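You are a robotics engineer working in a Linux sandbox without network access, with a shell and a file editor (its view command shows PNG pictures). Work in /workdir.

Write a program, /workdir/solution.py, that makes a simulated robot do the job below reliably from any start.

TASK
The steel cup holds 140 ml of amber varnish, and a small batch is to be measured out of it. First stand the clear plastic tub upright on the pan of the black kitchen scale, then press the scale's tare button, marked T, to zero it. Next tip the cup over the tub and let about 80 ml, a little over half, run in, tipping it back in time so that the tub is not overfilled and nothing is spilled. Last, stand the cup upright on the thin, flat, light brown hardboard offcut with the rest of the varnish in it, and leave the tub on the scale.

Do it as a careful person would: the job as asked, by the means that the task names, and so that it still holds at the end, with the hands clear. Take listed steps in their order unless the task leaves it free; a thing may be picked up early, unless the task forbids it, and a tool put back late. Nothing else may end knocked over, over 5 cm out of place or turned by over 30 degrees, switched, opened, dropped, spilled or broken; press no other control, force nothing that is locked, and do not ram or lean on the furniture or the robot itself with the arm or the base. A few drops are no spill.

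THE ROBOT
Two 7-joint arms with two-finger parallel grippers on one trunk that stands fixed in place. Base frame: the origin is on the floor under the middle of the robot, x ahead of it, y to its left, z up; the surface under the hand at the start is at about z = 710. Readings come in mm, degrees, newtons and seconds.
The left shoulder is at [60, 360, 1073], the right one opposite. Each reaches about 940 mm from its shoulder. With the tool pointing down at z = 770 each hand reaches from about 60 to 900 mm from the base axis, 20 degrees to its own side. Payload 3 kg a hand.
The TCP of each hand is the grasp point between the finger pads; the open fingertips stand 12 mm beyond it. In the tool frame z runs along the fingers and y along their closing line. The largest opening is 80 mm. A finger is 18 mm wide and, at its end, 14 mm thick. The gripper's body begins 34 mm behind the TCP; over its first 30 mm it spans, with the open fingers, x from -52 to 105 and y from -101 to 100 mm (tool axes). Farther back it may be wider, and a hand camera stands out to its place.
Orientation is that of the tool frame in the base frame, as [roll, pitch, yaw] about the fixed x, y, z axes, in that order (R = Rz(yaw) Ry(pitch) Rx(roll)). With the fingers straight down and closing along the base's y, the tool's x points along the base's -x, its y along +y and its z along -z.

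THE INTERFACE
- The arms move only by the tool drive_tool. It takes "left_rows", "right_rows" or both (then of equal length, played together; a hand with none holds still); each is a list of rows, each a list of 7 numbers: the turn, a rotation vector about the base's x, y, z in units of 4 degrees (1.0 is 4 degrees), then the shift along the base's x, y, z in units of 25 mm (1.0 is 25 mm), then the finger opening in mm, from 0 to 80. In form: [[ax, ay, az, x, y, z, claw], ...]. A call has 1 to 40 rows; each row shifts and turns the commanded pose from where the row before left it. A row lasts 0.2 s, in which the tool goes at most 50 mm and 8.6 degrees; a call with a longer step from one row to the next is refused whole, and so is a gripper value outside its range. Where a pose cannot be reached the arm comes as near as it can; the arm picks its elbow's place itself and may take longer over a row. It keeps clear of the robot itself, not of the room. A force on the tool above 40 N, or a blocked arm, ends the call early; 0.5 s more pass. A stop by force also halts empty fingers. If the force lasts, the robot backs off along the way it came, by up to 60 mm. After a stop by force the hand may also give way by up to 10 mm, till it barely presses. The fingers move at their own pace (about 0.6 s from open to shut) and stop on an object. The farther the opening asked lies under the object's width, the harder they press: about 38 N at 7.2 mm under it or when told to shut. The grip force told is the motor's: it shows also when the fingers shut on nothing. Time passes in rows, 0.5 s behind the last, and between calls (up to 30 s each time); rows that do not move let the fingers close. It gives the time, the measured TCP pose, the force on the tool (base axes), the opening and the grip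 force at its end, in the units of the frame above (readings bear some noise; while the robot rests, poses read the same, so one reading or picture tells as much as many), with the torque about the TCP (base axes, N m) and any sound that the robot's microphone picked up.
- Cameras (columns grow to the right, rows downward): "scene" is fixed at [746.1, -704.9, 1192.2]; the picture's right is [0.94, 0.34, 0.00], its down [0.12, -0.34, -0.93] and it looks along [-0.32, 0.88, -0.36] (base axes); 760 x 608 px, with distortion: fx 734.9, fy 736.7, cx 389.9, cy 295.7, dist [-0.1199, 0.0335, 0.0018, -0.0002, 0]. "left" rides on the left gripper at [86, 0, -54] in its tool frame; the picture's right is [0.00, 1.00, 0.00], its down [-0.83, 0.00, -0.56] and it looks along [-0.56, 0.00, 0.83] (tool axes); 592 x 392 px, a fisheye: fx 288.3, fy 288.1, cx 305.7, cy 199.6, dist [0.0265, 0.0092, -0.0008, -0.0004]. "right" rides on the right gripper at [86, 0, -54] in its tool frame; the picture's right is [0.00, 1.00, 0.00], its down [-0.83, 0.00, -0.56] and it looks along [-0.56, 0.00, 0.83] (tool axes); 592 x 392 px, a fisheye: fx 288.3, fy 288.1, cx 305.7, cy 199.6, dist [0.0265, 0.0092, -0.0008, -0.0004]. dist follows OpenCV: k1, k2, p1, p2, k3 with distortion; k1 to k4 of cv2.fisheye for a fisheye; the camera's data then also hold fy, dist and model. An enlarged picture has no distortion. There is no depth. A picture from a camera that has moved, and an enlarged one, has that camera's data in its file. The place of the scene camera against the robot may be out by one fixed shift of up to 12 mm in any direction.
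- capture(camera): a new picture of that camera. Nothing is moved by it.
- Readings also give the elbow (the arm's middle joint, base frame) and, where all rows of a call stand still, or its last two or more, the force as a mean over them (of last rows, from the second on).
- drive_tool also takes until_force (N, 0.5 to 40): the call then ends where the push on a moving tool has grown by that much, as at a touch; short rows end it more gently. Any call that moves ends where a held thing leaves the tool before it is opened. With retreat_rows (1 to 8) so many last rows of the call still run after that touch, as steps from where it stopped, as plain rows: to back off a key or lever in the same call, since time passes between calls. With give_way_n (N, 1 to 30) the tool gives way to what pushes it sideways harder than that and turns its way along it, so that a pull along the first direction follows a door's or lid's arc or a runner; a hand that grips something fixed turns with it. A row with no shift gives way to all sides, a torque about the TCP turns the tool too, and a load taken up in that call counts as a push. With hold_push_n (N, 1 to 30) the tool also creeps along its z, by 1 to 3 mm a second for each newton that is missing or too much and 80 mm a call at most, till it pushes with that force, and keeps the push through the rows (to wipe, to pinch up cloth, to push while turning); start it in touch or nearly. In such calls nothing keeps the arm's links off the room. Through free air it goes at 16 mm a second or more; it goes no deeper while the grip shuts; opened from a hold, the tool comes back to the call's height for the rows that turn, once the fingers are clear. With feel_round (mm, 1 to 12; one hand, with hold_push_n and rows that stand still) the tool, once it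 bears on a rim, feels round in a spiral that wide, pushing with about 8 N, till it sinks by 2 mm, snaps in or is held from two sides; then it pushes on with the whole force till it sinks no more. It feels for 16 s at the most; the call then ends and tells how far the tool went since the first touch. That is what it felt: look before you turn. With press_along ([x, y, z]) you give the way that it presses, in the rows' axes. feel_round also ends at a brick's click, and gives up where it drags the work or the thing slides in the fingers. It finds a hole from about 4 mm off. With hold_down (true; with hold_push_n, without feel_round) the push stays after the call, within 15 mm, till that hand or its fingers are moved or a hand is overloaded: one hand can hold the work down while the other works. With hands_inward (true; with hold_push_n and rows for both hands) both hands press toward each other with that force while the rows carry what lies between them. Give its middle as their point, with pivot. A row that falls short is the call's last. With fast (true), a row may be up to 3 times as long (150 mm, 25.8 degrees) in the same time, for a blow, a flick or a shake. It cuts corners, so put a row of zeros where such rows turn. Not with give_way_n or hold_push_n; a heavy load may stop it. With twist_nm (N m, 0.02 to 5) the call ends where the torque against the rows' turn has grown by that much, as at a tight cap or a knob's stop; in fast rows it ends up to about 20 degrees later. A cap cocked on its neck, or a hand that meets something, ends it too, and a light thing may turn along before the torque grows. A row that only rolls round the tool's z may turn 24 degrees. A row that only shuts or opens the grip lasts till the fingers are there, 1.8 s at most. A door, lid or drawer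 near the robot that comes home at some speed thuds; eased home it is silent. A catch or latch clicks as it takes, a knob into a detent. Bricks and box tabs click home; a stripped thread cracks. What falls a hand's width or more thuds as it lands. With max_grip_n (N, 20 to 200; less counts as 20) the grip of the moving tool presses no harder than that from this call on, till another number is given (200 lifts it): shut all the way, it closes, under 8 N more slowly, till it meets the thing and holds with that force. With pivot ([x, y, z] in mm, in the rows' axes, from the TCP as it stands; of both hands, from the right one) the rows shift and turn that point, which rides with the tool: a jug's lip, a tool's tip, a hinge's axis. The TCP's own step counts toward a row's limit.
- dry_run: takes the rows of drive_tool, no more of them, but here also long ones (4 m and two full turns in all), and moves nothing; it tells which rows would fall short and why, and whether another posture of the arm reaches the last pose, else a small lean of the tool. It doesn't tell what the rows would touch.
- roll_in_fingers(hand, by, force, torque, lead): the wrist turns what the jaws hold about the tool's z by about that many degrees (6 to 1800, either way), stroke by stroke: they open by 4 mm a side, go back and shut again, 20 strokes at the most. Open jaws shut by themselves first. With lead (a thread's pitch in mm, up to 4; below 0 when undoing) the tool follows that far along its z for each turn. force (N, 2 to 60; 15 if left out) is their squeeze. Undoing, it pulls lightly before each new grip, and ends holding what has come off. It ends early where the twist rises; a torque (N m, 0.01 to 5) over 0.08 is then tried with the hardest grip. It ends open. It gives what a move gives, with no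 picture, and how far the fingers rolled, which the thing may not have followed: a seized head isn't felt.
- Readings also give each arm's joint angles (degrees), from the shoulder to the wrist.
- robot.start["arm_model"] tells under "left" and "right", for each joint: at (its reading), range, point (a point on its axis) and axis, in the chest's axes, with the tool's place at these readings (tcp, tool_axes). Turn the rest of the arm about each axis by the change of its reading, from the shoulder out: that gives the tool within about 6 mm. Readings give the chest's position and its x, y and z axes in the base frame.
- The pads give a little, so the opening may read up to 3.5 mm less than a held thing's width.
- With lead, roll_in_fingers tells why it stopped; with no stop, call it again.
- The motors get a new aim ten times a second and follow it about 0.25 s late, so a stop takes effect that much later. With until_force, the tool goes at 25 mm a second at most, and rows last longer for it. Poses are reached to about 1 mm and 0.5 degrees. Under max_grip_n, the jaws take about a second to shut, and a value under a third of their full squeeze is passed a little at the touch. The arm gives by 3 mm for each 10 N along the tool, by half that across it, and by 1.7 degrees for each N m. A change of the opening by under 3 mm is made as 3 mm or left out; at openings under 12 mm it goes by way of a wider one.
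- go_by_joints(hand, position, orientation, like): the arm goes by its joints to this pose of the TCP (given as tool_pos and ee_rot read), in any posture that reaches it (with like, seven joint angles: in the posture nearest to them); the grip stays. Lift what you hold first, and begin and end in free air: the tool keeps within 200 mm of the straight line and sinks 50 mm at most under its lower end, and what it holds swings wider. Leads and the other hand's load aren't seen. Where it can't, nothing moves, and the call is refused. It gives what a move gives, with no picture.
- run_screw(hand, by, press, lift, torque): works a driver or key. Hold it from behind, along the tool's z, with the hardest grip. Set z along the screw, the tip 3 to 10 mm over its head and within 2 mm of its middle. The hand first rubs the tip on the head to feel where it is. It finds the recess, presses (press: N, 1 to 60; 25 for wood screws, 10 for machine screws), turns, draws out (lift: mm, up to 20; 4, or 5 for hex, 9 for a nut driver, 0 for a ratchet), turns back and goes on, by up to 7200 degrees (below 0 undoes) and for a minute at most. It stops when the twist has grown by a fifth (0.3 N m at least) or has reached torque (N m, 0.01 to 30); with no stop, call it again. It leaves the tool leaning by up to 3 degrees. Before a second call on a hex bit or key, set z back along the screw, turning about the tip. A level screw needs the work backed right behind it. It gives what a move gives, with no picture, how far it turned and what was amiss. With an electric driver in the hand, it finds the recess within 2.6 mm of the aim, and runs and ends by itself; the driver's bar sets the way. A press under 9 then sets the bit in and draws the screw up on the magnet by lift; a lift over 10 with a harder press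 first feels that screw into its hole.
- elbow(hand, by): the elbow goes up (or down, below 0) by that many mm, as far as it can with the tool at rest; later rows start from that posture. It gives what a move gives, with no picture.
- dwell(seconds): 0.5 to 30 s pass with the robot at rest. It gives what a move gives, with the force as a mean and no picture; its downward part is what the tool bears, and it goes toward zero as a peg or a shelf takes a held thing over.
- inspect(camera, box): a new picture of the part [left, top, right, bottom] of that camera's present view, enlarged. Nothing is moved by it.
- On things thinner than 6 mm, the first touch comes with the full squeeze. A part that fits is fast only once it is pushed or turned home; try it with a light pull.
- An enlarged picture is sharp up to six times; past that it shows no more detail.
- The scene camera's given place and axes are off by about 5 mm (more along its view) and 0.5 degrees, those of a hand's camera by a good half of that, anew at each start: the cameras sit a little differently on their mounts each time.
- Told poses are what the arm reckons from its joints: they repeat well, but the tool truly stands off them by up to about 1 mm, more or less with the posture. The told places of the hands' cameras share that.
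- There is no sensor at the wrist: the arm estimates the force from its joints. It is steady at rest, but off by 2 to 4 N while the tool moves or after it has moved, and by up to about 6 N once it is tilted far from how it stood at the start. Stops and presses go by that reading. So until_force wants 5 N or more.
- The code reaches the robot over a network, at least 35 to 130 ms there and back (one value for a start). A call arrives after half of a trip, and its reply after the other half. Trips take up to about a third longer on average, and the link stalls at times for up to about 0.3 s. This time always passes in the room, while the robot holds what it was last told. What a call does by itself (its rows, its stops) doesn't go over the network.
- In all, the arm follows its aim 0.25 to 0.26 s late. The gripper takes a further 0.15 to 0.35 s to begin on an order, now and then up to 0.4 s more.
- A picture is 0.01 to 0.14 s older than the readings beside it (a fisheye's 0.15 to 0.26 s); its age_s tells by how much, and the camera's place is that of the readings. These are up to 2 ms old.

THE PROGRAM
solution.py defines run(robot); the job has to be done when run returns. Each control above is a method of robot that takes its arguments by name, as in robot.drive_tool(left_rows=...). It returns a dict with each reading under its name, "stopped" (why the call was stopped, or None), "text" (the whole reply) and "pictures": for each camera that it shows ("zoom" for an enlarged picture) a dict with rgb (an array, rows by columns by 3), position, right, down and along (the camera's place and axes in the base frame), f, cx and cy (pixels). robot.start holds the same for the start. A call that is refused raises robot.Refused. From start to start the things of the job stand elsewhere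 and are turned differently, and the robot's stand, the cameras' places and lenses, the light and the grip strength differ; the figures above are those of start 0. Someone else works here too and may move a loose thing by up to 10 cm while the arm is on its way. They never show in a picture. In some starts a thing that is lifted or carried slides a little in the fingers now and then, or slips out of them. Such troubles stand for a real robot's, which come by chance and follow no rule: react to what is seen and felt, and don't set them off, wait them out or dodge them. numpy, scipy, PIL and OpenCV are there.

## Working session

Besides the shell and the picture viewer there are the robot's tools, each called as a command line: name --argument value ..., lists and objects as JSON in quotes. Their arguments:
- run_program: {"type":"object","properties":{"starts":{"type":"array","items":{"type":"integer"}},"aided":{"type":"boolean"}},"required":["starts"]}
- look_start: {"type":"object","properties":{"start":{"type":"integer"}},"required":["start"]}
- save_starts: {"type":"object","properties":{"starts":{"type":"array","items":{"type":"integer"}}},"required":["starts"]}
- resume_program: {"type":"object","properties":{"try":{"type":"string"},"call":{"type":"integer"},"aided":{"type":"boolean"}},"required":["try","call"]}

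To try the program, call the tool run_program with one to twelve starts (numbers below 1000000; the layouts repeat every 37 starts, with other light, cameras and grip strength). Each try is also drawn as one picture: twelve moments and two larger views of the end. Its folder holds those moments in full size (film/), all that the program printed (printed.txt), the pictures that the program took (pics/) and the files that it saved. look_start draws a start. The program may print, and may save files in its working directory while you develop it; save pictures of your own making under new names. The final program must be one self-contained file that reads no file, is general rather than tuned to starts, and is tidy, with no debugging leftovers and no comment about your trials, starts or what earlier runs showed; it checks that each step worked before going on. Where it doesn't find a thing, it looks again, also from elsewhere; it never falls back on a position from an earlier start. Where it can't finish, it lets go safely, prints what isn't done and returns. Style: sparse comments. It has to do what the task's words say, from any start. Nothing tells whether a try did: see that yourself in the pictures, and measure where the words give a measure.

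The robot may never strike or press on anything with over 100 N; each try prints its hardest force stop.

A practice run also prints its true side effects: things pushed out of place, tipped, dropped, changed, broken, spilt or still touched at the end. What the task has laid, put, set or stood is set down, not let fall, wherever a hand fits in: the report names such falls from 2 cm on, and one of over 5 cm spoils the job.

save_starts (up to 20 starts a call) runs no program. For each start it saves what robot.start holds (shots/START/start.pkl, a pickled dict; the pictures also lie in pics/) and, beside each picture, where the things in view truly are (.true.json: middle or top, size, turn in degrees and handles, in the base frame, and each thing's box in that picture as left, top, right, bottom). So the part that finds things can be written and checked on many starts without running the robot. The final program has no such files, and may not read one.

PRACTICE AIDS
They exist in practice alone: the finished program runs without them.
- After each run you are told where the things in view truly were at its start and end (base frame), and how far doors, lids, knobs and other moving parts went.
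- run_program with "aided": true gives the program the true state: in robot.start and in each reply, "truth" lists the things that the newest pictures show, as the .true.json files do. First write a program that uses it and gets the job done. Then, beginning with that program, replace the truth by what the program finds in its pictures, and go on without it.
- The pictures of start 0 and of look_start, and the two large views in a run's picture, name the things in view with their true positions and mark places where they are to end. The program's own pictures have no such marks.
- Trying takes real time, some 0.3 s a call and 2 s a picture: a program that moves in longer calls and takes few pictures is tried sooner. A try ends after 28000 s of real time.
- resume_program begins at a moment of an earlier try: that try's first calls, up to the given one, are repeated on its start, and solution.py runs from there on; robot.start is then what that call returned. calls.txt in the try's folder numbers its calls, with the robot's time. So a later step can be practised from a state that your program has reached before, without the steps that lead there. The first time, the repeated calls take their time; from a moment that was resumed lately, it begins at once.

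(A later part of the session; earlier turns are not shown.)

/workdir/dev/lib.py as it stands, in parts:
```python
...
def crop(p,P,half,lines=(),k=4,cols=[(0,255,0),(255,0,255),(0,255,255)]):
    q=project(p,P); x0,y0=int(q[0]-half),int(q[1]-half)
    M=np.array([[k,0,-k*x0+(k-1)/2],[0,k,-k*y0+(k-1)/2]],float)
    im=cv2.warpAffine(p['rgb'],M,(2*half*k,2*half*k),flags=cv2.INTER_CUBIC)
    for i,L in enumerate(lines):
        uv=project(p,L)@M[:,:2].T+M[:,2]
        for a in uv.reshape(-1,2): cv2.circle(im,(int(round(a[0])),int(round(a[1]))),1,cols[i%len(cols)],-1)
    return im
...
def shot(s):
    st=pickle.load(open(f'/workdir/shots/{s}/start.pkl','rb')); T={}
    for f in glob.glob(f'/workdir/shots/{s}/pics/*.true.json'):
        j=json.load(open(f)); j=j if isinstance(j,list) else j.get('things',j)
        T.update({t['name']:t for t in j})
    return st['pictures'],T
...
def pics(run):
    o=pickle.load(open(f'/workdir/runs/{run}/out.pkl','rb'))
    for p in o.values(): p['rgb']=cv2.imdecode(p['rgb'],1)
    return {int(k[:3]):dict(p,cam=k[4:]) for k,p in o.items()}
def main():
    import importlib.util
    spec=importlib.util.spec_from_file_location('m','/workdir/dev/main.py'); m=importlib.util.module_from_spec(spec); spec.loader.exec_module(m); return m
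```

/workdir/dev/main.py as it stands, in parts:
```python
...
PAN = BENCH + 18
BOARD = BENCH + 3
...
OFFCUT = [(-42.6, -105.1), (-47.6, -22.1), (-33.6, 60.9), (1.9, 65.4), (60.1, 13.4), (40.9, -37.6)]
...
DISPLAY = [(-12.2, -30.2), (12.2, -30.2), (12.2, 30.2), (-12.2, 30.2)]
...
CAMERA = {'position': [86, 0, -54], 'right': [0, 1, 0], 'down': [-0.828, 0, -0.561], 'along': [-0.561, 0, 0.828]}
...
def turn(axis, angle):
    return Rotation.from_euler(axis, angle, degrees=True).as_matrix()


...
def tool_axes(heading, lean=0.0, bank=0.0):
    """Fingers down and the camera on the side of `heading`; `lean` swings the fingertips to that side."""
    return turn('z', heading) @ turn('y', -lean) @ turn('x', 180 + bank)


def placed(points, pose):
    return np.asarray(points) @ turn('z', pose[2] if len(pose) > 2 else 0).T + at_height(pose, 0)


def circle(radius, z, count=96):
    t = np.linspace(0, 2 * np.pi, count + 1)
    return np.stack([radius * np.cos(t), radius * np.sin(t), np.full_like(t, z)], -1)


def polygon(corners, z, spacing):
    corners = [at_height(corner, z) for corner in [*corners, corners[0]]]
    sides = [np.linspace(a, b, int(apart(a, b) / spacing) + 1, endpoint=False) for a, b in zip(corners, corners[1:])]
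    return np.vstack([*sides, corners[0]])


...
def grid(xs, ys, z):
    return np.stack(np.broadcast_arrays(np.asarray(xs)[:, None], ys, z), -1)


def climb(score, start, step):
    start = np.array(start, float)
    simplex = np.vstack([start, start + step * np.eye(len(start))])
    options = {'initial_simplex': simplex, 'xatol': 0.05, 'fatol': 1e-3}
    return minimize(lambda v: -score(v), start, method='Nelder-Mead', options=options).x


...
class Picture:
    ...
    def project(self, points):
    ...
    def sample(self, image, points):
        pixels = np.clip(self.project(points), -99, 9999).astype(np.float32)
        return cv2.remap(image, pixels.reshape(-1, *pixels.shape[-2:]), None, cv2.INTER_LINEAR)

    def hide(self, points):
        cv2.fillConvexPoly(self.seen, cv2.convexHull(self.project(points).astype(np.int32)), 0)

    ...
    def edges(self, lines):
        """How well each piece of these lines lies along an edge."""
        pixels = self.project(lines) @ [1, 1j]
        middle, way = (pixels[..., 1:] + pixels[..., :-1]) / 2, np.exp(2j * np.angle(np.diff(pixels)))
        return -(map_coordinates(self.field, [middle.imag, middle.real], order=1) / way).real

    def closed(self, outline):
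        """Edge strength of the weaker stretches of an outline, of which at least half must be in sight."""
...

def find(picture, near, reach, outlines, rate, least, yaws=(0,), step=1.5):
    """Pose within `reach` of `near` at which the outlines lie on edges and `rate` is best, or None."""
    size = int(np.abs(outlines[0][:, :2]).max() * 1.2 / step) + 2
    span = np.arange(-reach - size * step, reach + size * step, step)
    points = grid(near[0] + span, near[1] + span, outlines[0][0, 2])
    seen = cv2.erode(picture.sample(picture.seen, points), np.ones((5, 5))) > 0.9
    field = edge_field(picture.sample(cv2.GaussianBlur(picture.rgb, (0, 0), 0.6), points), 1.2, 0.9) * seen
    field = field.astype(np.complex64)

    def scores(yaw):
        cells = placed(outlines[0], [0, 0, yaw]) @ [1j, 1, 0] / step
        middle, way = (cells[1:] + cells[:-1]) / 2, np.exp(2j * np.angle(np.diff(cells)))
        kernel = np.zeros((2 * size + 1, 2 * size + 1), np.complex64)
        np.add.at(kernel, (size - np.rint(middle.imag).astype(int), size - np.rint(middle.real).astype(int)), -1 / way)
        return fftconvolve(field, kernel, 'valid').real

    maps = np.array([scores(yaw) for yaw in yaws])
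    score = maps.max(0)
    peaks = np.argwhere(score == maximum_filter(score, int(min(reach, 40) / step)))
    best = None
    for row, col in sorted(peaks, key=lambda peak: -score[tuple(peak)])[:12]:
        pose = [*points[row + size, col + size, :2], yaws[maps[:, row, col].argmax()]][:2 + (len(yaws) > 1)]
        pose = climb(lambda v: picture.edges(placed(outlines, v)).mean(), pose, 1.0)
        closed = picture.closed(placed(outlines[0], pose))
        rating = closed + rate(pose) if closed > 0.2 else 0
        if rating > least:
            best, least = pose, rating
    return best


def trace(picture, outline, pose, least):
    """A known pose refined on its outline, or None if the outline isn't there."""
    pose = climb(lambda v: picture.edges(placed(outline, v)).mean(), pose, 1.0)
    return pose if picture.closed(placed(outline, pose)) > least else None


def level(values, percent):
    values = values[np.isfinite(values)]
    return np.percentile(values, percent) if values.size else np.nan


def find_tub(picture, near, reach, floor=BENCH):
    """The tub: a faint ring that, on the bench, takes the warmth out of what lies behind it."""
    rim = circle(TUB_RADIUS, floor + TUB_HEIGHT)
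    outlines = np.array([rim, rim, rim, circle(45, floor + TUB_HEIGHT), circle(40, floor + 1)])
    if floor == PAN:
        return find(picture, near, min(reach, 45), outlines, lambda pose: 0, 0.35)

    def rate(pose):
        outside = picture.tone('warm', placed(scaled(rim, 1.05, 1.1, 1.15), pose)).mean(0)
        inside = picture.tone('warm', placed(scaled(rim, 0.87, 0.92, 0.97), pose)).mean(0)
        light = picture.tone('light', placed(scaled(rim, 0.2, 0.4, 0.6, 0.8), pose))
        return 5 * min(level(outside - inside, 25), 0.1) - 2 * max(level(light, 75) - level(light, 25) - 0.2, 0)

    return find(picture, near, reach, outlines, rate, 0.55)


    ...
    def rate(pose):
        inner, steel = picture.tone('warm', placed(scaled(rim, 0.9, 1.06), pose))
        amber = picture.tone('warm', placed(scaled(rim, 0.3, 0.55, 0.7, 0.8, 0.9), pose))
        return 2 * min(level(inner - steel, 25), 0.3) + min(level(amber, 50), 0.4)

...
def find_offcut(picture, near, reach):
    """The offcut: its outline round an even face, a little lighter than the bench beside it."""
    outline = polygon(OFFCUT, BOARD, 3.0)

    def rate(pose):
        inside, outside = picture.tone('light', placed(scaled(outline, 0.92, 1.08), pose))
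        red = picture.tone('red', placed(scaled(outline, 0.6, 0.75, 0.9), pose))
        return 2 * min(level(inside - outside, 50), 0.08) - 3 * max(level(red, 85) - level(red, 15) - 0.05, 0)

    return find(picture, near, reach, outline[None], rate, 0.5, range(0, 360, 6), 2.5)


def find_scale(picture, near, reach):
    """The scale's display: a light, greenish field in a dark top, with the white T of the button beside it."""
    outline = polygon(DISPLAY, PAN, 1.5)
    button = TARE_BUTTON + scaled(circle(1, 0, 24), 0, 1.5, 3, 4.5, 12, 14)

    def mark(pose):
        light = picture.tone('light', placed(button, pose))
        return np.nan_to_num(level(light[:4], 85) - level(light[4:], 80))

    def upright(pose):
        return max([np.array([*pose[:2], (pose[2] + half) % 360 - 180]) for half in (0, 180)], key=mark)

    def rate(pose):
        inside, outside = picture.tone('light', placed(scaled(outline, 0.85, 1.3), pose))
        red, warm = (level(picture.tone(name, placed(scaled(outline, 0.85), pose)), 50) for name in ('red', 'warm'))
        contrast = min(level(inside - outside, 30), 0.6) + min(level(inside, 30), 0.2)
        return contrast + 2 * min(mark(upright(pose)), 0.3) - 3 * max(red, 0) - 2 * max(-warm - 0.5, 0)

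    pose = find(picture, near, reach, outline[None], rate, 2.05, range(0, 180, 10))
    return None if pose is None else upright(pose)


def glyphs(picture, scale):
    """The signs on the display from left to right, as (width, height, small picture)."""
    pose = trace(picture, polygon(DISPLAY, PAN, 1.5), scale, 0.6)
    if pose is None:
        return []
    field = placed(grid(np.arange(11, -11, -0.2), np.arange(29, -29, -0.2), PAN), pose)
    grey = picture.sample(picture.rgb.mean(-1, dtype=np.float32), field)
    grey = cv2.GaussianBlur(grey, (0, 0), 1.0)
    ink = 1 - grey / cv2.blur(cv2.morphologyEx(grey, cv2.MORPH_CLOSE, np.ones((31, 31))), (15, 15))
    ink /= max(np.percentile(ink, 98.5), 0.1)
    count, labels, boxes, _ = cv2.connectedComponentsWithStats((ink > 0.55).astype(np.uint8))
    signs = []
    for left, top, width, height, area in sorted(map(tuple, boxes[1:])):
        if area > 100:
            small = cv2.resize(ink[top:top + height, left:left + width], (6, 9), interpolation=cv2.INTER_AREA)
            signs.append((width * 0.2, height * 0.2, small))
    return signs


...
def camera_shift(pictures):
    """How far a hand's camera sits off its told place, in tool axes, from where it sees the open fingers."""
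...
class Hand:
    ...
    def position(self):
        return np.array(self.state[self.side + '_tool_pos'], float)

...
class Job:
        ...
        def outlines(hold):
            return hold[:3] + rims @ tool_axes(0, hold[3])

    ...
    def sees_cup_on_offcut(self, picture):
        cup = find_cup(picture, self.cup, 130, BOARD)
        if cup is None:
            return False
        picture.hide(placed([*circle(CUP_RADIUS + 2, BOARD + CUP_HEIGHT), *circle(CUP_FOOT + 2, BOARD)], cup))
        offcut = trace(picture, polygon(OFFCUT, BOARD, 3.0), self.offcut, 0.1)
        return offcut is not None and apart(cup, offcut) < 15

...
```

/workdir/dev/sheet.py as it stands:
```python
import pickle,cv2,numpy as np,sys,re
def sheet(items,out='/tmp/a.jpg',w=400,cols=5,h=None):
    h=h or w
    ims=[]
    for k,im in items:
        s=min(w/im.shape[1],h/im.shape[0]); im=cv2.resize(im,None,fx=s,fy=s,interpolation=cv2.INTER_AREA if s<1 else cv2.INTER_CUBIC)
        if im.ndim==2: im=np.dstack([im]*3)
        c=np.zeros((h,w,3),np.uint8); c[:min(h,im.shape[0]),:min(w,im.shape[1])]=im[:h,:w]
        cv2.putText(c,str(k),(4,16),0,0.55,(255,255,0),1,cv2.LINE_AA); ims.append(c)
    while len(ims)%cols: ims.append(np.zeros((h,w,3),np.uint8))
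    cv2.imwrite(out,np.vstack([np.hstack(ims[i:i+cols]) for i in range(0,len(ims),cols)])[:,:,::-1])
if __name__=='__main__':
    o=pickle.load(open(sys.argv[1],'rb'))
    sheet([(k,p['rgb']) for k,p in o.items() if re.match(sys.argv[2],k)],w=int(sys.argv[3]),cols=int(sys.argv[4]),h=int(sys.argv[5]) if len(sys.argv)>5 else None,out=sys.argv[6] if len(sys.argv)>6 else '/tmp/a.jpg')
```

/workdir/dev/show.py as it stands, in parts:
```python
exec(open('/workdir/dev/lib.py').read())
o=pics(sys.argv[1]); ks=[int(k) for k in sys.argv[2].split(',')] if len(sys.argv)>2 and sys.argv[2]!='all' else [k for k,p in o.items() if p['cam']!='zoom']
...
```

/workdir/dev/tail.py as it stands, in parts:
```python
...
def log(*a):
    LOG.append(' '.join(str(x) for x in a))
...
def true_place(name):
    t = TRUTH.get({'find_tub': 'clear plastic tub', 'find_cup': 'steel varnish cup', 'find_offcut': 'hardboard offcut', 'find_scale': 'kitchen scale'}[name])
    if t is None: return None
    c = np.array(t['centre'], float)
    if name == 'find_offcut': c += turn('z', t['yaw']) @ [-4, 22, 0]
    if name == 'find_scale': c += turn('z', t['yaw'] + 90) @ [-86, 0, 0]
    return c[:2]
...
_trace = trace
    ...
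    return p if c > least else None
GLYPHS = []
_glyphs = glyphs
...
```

```bash
cd /workdir && cat >> dev/lib.py <<'EOF'
def runpics(run,m):
    """Picture objects with the finger calibration applied."""
    o=pics(run); s=int(run.split('start')[1]); C=np.array([m.CAMERA[k] for k in('right','down','along')]).T; out={}
    sh={c:m.camera_shift([p for p in o.values() if p['cam']==c][:1]) for c in('left','right')}
    for k,p in o.items():
        if p['cam'] in sh:
            A=np.array([p['right'],p['down'],p['along']]).T; R=A@C.T
            P=m.Picture(p,R@sh[p['cam']]); P.R=R; P.tcp=np.array(p['position'])-R@m.CAMERA['position']; P.cam=p['cam']
            P.truth={t['name']:t for t in (p.get('truth') or [])}; out[k]=P
    return out
EOF
python3 - <<'EOF'
exec(open('dev/lib.py').read())
import re
m=main(); ims=[]
for run in ['014_start15','014_start7','014_start9','014_start5','010_start0','010_start2','010_start4','010_start8']:
    P=runpics(run,m); L=open(f'runs/{run}/log.txt').read()
    ks=[int(k) for k in re.findall(r'find_tub pic (\d+) near \[[^\]]*\] 45',L)]
    row=[]
    for k in [ks[0],ks[0]+1,ks[1]-1,ks[1]]:
        p=P[k]; c=np.array(p.truth['clear plastic tub']['centre'][:2]) if 'clear plastic tub' in p.truth else c
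        if p.cam=='left':
            rim=np.array([10.5,0,-9.7])+m.circle(m.CUP_RADIUS+3,0)@m.tool_axes(0,40); p.hide(p.tcp+rim@p.R.T)
        rim=m.circle(m.TUB_RADIUS,m.PAN+m.TUB_HEIGHT)
        outl=np.array([rim,rim,rim,m.circle(45,m.PAN+43),m.circle(40,m.PAN+1)])
        pose=m.climb(lambda v:p.edges(m.placed(outl,v)).mean(),c,1.0)
        f=m.find(p,c,45,outl,lambda q:0,0.0)
        row.append(f"{p.cam[0]} cl {p.closed(m.placed(rim,pose)):.2f} seen {(p.sample(p.seen,m.placed(rim,pose))>0.9).mean():.2f} e {np.hypot(*(pose-c)):.1f} f {None if f is None else round(float(np.hypot(*(f-c))),1)}")
        if run=='014_start15': ims.append((str(k),crop(p.data,np.array([*c,760.]),100,k=3)))
    print(run,' | '.join(row))
sheet(ims,w=480,cols=4,h=480)
EOF
```

```text
014_start15 r cl 0.58 seen 0.74 e 2.2 f 2.3 | r cl 0.75 seen 0.70 e 2.6 f 2.3 | r cl 0.00 seen 0.05 e 8.0 f None | l cl 0.32 seen 0.71 e 2.6 f None
014_start7 r cl 0.86 seen 0.78 e 1.1 f 1.1 | r cl 0.91 seen 0.79 e 1.3 f 1.3 | r cl 0.00 seen 0.22 e 7.8 f None | l cl 0.46 seen 0.73 e 2.1 f 2.1
014_start9 r cl 0.71 seen 0.66 e 2.9 f 3.2 | r cl 0.72 seen 0.66 e 2.8 f 2.9 | r cl 0.00 seen 0.04 e 1.9 f None | l cl 0.41 seen 0.71 e 1.4 f 1.4
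014_start5 r cl 0.85 seen 0.72 e 1.8 f 1.8 | r cl 0.92 seen 0.72 e 1.9 f 2.0 | r cl 0.00 seen 0.23 e 3.6 f None | l cl 0.43 seen 0.73 e 1.1 f 1.1
010_start0 r cl 0.80 seen 0.70 e 2.3 f 2.3 | r cl 0.89 seen 0.69 e 2.4 f 2.4 | r cl 0.00 seen 0.00 e 8.6 f None | l cl 0.35 seen 0.78 e 2.2 f 2.2
010_start2 r cl 0.62 seen 0.66 e 1.7 f 2.6 | r cl 0.69 seen 0.68 e 1.9 f 2.4 | r cl 0.00 seen 0.23 e 6.6 f None | l cl 0.54 seen 0.74 e 0.8 f 0.8
010_start4 r cl 0.80 seen 0.71 e 1.7 f 3.0 | r cl 0.72 seen 0.67 e 1.7 f 3.3 | r cl 0.00 seen 0.11 e 3.5 f None | l cl 0.46 seen 0.73 e 2.1 f 2.1
010_start8 r cl 0.77 seen 0.68 e 3.1 f 6.4 | r cl 0.76 seen 0.68 e 3.3 f 2.2 | r cl 0.00 seen 0.00 e 10.1 f None | l cl 0.58 seen 0.69 e 1.7 f 35.8
```

View /tmp/a.jpg

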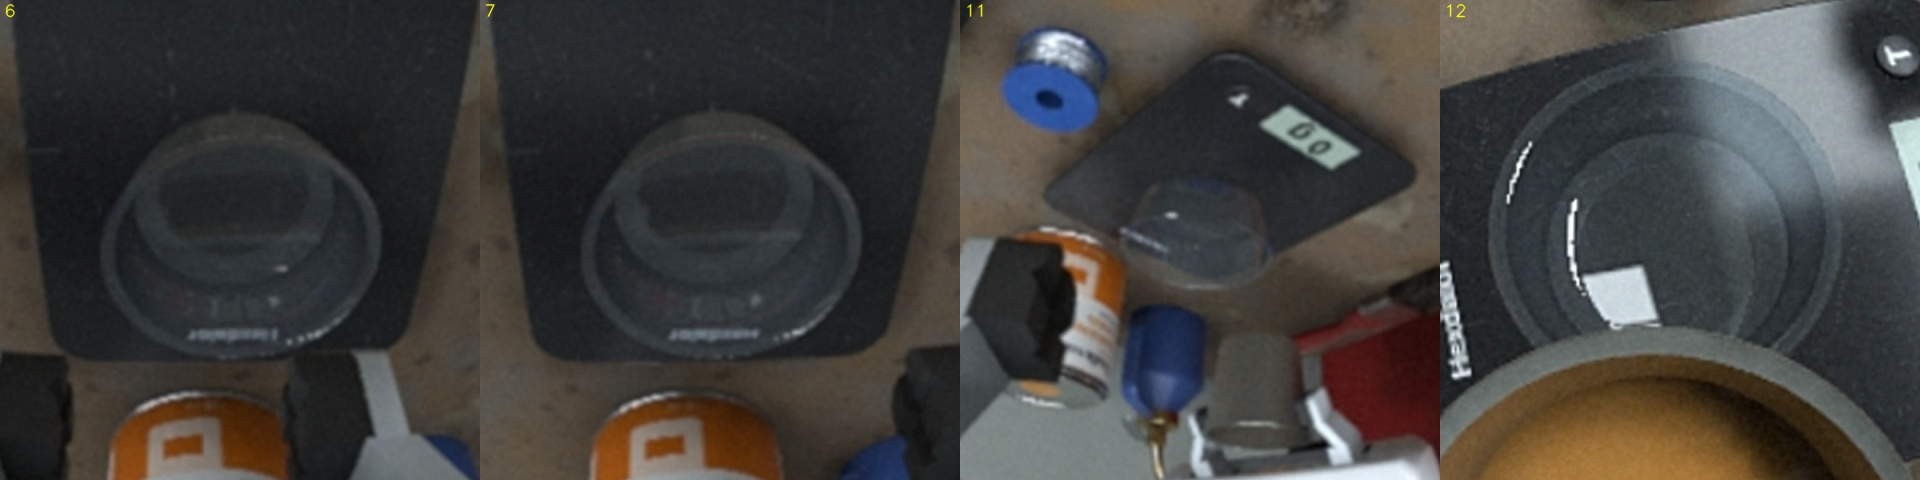

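```bash
cd /workdir && cat > /tmp/t1.py <<'EOF'
exec(open('/workdir/dev/lib.py').read())
import re
m=main()
rim=m.circle(m.TUB_RADIUS,m.PAN+m.TUB_HEIGHT)
outl=np.array([rim,rim,rim,m.circle(45,m.PAN+43),m.circle(40,m.PAN+1)])
def cands(p,c):
    r=[]
    for dx in range(-40,41,8):
        for dy in range(-40,41,8):
            pose=m.climb(lambda v:p.edges(m.placed(outl,v)).mean(),c+[dx,dy],1.0)
            r.append((np.hypot(*(pose-c)),p.closed(m.placed(rim,pose)),p.edges(m.placed(outl,pose)).mean()))
    return np.array(r)
for run in ['014_start15','014_start7','014_start9','014_start5','010_start0','010_start2','010_start4','010_start8']:
    P=runpics(run,m); L=open(f'runs/{run}/log.txt').read()
    ks=[int(k) for k in re.findall(r'find_tub pic (\d+) near \[[^\]]*\] 45',L)]
    row=[]; c=np.array(P[ks[0]].truth['clear plastic tub']['centre'][:2])
    for k in [ks[0],ks[1],2]:
        p=P[k]
        if p.cam=='left':
            r=np.array([10.5,0,-9.7])+m.circle(m.CUP_RADIUS+3,0)@m.tool_axes(0,40); p.hide(p.tcp+r@p.R.T)
        r=cands(p,c); good=r[r[:,0]<4]; bad=r[r[:,0]>9]
        row.append(f"{p.cam[0]}{k} good {good[:,1:].max(0) if len(good) else None} n {len(good)} bad {bad[:,1:].max(0)}")
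    print(run,' | '.join(row))
EOF
python3 /tmp/t1.py
```

```text
014_start15 r6 good [0.8  0.66] n 14 bad [0.14 0.29] | l12 good [0.38 0.48] n 7 bad [0.19 0.28] | r2 good [-0.04  0.02] n 1 bad [0.05 0.13]
014_start7 r6 good [0.86 0.77] n 22 bad [0.15 0.4 ] | l12 good [0.46 0.53] n 6 bad [0.24 0.28] | r2 good [-0.01  0.02] n 1 bad [0.06 0.2 ]
014_start9 r9 good [0.96 0.71] n 17 bad [0.28 0.41] | l15 good [0.43 0.52] n 4 bad [0.26 0.29] | r2 good [0.01 0.02] n 1 bad [0.06 0.15]
014_start5 r6 good [0.85 0.73] n 18 bad [0.15 0.26] | l12 good [0.43 0.48] n 3 bad [0.17 0.29] | r2 good [-0.02  0.02] n 1 bad [0.03 0.19]
010_start0 r6 good [0.8  0.69] n 23 bad [0.14 0.23] | l12 good [0.35 0.52] n 4 bad [0.19 0.28] | r2 good [0.01 0.01] n 1 bad [0.05 0.12]
010_start2 r6 good [0.95 0.69] n 11 bad [0.19 0.23] | l12 good [0.55 0.57] n 2 bad [0.18 0.28] | r2 good [0.03 0.03] n 1 bad [0.1  0.13]
010_start4 r6 good [0.91 0.77] n 17 bad [0.16 0.29] | l12 good [0.47 0.54] n 4 bad [0.2  0.29] | r2 good None n 0 bad [0.05 0.13]
010_start8 r6 good [0.77 0.67] n 14 bad [0.19 0.39] | l12 good [0.58 0.53] n 3 bad [0.25 0.29] | r2 good [-0.01  0.02] n 1 bad [0.06 0.18]
```

```bash
cd /workdir && python3 - <<'EOF'
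s=open('dev/main.py').read()
def rep(a,b):
    global s
    assert s.count(a)==1,(s.count(a),a)
    s=s.replace(a,b)
rep("int(min(reach, 40) / step)","int(min(reach / 3, 40) / step)")
rep("""        return find(picture, near, min(reach, 45), outlines, lambda pose: 0, 0.35)
""","""        return find(picture, near, min(reach, 45), outlines, lambda v: picture.edges(placed(outlines, v)).mean(), 0.6)
""")
open('dev/main.py','w').write(s)
EOF
cat > dev/regress.py <<'EOF'
exec(open('/workdir/dev/lib.py').read())
import re,os
from multiprocessing import Pool
m=main()
NAMES={'find_tub': 'clear plastic tub', 'find_cup': 'steel varnish cup', 'find_offcut': 'hardboard offcut', 'find_scale': 'kitchen scale'}
def one(run):
    P=runpics(run,m); out=[]; T={}
    TT={}
    for k in sorted(P): T=dict(T,**P[k].truth); TT[k]=T
    for name,k,near,reach,res in re.findall(r'(find_\w+) pic (\d+) near \[([^\]]*)\] (\d+) -> (None|\[[^\]]*\])',open(f'/workdir/runs/{run}/log.txt').read()):
        k=int(k); reach=int(reach); near=np.array(near.split(),float)
        if name not in sys.argv[1] or k not in P: continue
        if reach==330 and np.hypot(*(near-P[k].position[:2]))>12: continue
        if reach==330 and k==1 and np.hypot(*(near-P[0].position[:2]))<12: k=0
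        p=P[k]; T=TT[k]; t=T.get(NAMES[name])
        if t is None: continue
        c=np.array(t['centre'],float); a=[]
        if name=='find_offcut': c+=m.turn('z',t['yaw'])@[-4,22,0]
        if name=='find_scale': c+=m.turn('z',t['yaw']+90)@[-86,0,0]
        if name=='find_tub' and c[2]>740: a=[m.PAN]
        if name=='find_cup' and c[2]>743.5: a=[m.BOARD]
        if p.cam=='left' and T.get('steel varnish cup',{'centre':[0,0,0]})['centre'][2]>780:
            p.hide(p.tcp+(np.array([10.5,0,-9.7])+m.circle(m.CUP_RADIUS+3,0)@m.tool_axes(0,40))@p.R.T)
        x=getattr(m,name)(p,near,reach,*a)
        out.append((run,name,k,reach,res!='None',None if x is None else float(np.hypot(*(x[:2]-c[:2])))))
    return out
if __name__=='__main__':
    runs=[os.path.basename(d) for g in sys.argv[2:] for d in sorted(glob.glob(f'/workdir/runs/{g}*')) if os.path.exists(d+'/out.pkl')]
    with Pool(2) as pool: R=sum(pool.map(one,runs),[])
    for n in NAMES:
        e=[r[5] for r in R if r[1]==n and r[5] is not None]
        if e: print(n,len(e),'median %.1f max %.1f'%(np.median(e),max(e)))
    for r in R:
        if r[5] is None or r[5]>6 or not r[4]: print(r)
EOF
time OMP_NUM_THREADS=1 python3 dev/regress.py find_tub,find_cup,find_scale,find_offcut 010 012 014
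```

```text
find_tub 48 median 2.1 max 6.5
find_cup 30 median 1.4 max 2.9
find_offcut 4 median 3.9 max 5.6
find_scale 53 median 1.8 max 3.3
('010_start2', 'find_tub', 12, 45, True, None)
('010_start8', 'find_tub', 6, 45, True, 6.454853510557412)
('014_start15', 'find_tub', 12, 45, False, 2.6488046420898166)
('014_start15', 'find_tub', 14, 45, False, None)
('014_start15', 'find_tub', 16, 45, False, 2.618104900510266)
('014_start9', 'find_tub', 4, 20, False, None)
real	0m30.532s
user	0m50.429s
sys	0m1.554s
```

```bash
cd /workdir && python3 - <<'EOF'
s=open('dev/main.py').read()
def rep(a,b):
    global s
    assert s.count(a)==1,(s.count(a),a)
    s=s.replace(a,b)
rep("int(min(reach / 3, 40) / step)","int(min(reach, 40) / step)")
rep("""        return find(picture, near, min(reach, 45), outlines, lambda v: picture.edges(placed(outlines, v)).mean(), 0.6)
""","""        span = np.arange(-45, 45, 1.5)
        places = grid(near[0] + span, near[1] + span, 0).reshape(-1, 3)
        rough = picture.edges(places[:, None, None] + outlines[:, ::3]).mean((1, 2))
        return trace(picture, outlines, places[rough.argmax(), :2], 0.2)
""")
a=s.index('def trace('); b=s.index('def level(')
s=s[:a]+s[b:]
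rep('''def find(picture, near,''','''def trace(picture, outlines, pose, least):
    """A rough pose refined until the outlines lie on edges, or None if the first of them isn't there."""
    pose = climb(lambda v: picture.edges(placed(outlines, v)).mean(), pose, 1.0)
    return pose if picture.closed(placed(outlines[0], pose)) > least else None


def find(picture, near,''')
rep('''        pose = climb(lambda v: picture.edges(placed(outlines, v)).mean(), pose, 1.0)
        closed = picture.closed(placed(outlines[0], pose))
        rating = closed + rate(pose) if closed > 0.2 else 0
''','''        pose = trace(picture, outlines, pose, 0.2)
        rating = 0 if pose is None else picture.closed(placed(outlines[0], pose)) + rate(pose)
''')
rep("trace(picture, polygon(DISPLAY, PAN, 1.5), scale, 0.6)","trace(picture, [polygon(DISPLAY, PAN, 1.5)], scale, 0.6)")
rep("trace(picture, polygon(OFFCUT, BOARD, 3.0), self.offcut, 0.1)","trace(picture, [polygon(OFFCUT, BOARD, 3.0)], self.offcut, 0.1)")
rep("return find(picture, near, reach, outline[None], rate, 0.5,","return find(picture, near, reach, [outline], rate, 0.5,")
rep("pose = find(picture, near, reach, outline[None], rate, 2.05,","pose = find(picture, near, reach, [outline], rate, 2.05,")
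open('dev/main.py','w').write(s)
s=open('dev/tail.py').read()
a=s.index('def trace('); b=s.index('GLYPHS = []')
s=s[:a]+'''def trace(picture, outlines, pose, least):
    if sys._getframe(1).f_code.co_name == 'find': return _trace(picture, outlines, pose, least)
    p = _trace(picture, outlines, pose, -9); c = picture.closed(placed(outlines[0], p))
    if least < 0.5 or c < 0.9: log('trace', round(float(c), 2), least)
    return p if c > least else None
'''+s[b:]
open('dev/tail.py','w').write(s)
EOF
time OMP_NUM_THREADS=1 python3 dev/regress.py find_tub,find_cup,find_scale,find_offcut 010 012 014
python3 - <<'EOF'
exec(open('/workdir/dev/lib.py').read())
ims=[]
for r,k in [('014_start15',19),('014_start15',21),('014_start5',13),('014_start5',15)]:
    ims.append((f'{r} {k}',pics(r)[k]['rgb']))
sheet(ims,w=800,cols=2,h=530)
EOF
```

```text
find_tub 50 median 2.1 max 3.2
find_cup 30 median 1.4 max 2.9
find_offcut 4 median 3.9 max 5.6
find_scale 53 median 1.8 max 3.3
('014_start15', 'find_tub', 12, 45, False, 2.6481649865355035)
('014_start15', 'find_tub', 14, 45, False, 2.520893359974064)
('014_start15', 'find_tub', 16, 45, False, 2.580958065451893)
('014_start9', 'find_tub', 4, 20, False, None)
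real	0m26.362s
user	0m46.058s
sys	0m1.563s
```

View /tmp/a.jpg

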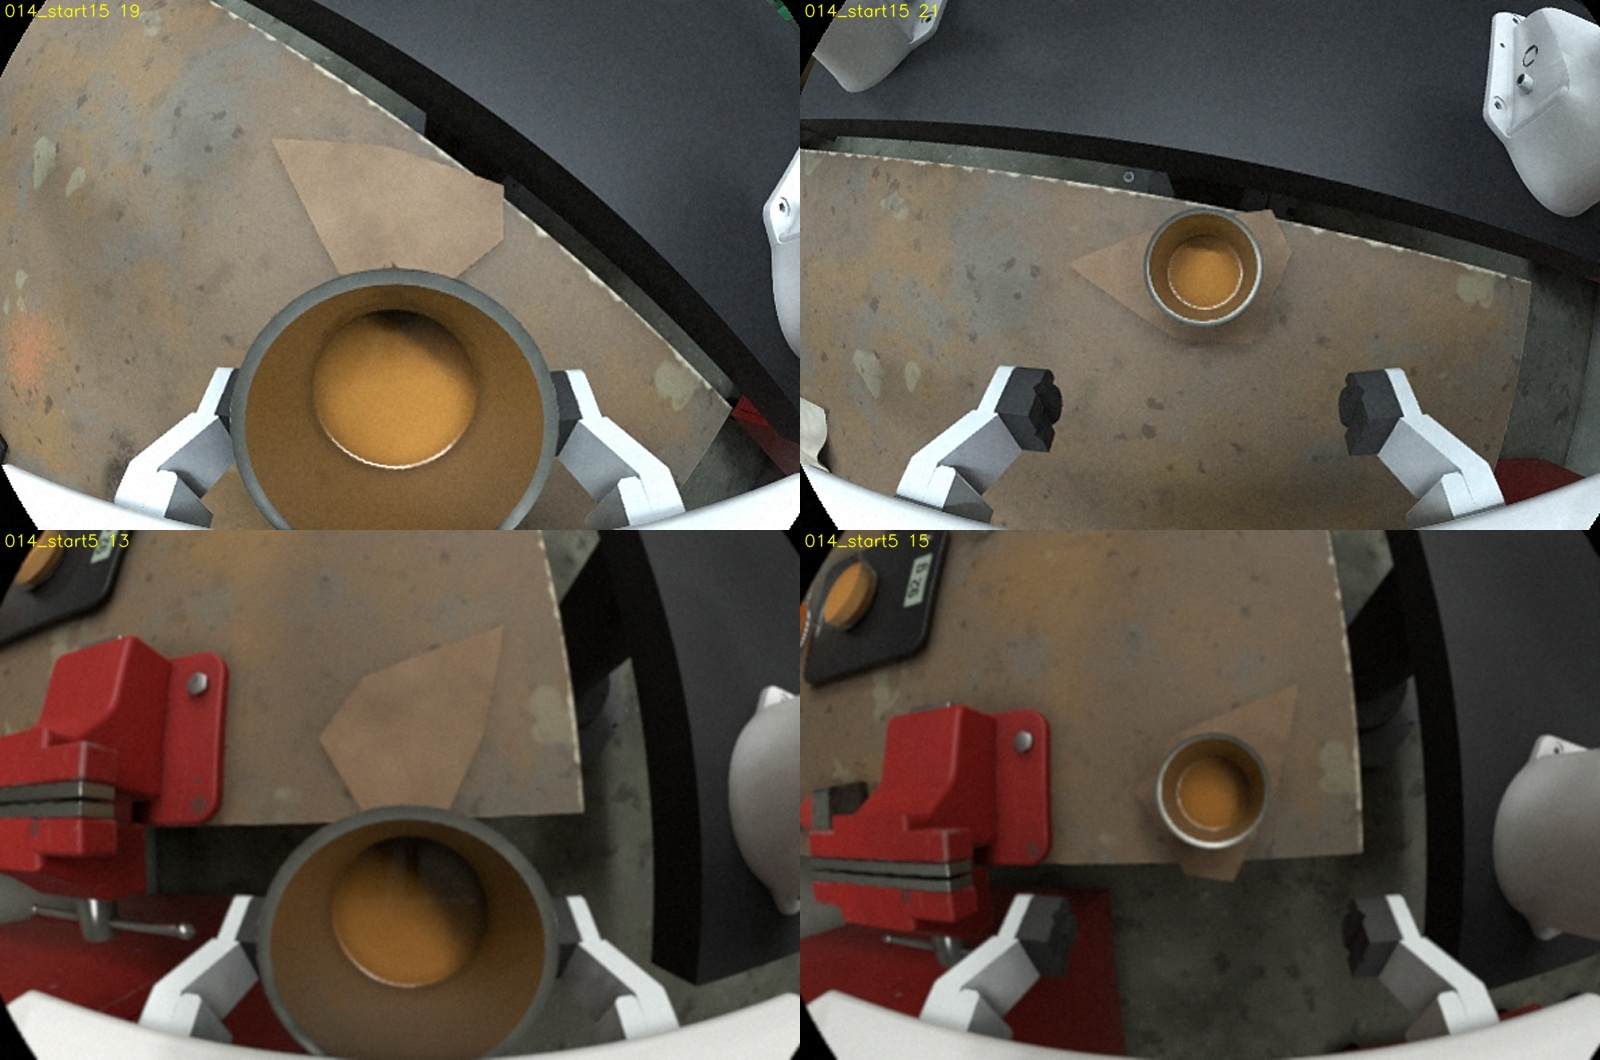

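```bash
cd /workdir && python3 - <<'EOF'
exec(open('/workdir/dev/lib.py').read())
im=cv2.imread('start0/pics/000_scene.png')[...,::-1]; im2=cv2.imread('start0/pics/000_left.png')[...,::-1]
sheet([('s',cv2.resize(im[290:440,230:560],None,fx=4,fy=4,interpolation=cv2.INTER_CUBIC))],w=1320,cols=1,h=600)
m=main()
# bench edges from start 5 / 15 pictures
for run,k,pts in [('014_start5',15,[(1060-800,862-530),(1350-800,852-530),(1345-800,700-530),(1328-800,545-530)]),('014_start15',21,[(1000-800,170),(1400-800,243),(1528-800,283)])]:
    P=runpics(run,m)[k]
    for u,v in pts:
        uv=np.array([u,v])*592/800
        x=m.climb(lambda q:-np.hypot(*(P.project(np.array([q[0],q[1],710.]))-uv)),P.position[:2],20); print(run,x, P.truth.get('vice jaw',{}).get('centre'))
rows=[]
for s in range(37):
    o,T=shot(s); t=T.get('hardboard offcut'); v=T.get('vice jaw')
    if t is None or v is None: print(s,'n/a'); continue
    off=np.array(v['centre'][:2])-[532,350]; c=np.array(t['centre'][:2]); 
    a=c+(m.turn('z',t['yaw'])@[-4,22,0])[:2]; b=c+(m.turn('z',t['yaw'])@[-4,10,0])[:2]
    rows.append([s,*(c-off),*(a-off),*(b-off)])
r=np.array(rows); print('min x',r[:,[1,3,5]].min(0),'max y',r[:,[2,4,6]].max(0))
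EOF
```

```text
014_start5 [491.96 358.16] [582.0, 350.0, 780.0]
014_start5 [251.68 357.92] [582.0, 350.0, 780.0]
014_start5 [248.9  231.09] [582.0, 350.0, 780.0]
014_start5 [244.33  71.76] [582.0, 350.0, 780.0]
014_start15 [ 189.99 -148.33] [532.0, 350.0, 780.0]
014_start15 [188.97 204.2 ] [532.0, 350.0, 780.0]
014_start15 [195.28 354.68] [532.0, 350.0, 780.0]
min x [239.   237.82 242.65] max y [294.   309.16 297.75]
```

View /tmp/a.jpg

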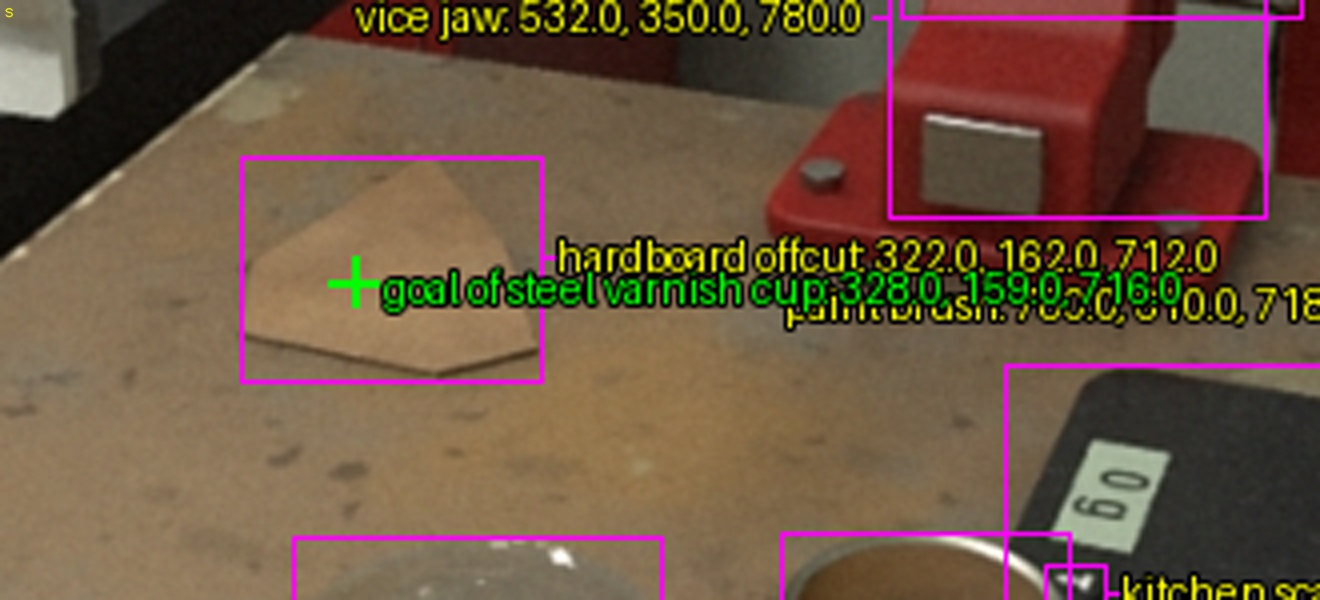

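```bash
cd /workdir && python3 - <<'EOF'
exec(open('/workdir/dev/lib.py').read())
m=main(); P=runpics('014_start5',m)
pairs=[((108,773-530),(985-800,833-530)),((112,812-530),(972-800,872-530)),((75,745-530),(935-800,795-530)),((122,637-530),(960-800,708-530))]
for a,b in pairs:
    a=np.array(a)*592/800; b=np.array(b)*592/800
    f=lambda q:-np.hypot(*(P[13].project(q)-a))**2-np.hypot(*(P[15].project(q)-b))**2
    q=m.climb(f,[540,330,790],20); print(q,f(q))
o,T=shot(5)
p=o['scene']
ims=[('5',crop(p,np.array([582,330,770.]),90,[np.array([[x,350,z] for x in np.linspace(530,634,30)]) for z in (800,815,830)],k=5))]
sheet(ims,w=900,cols=1,h=900)
EOF
```

```text
[512.95 332.98 805.46] -229.0610702318021
[520.45 354.69 800.2 ] -11.242208604244617
[581.84 304.71 770.81] -116.2334718387797
[541.24 242.35 786.28] -18.520321824458673
```

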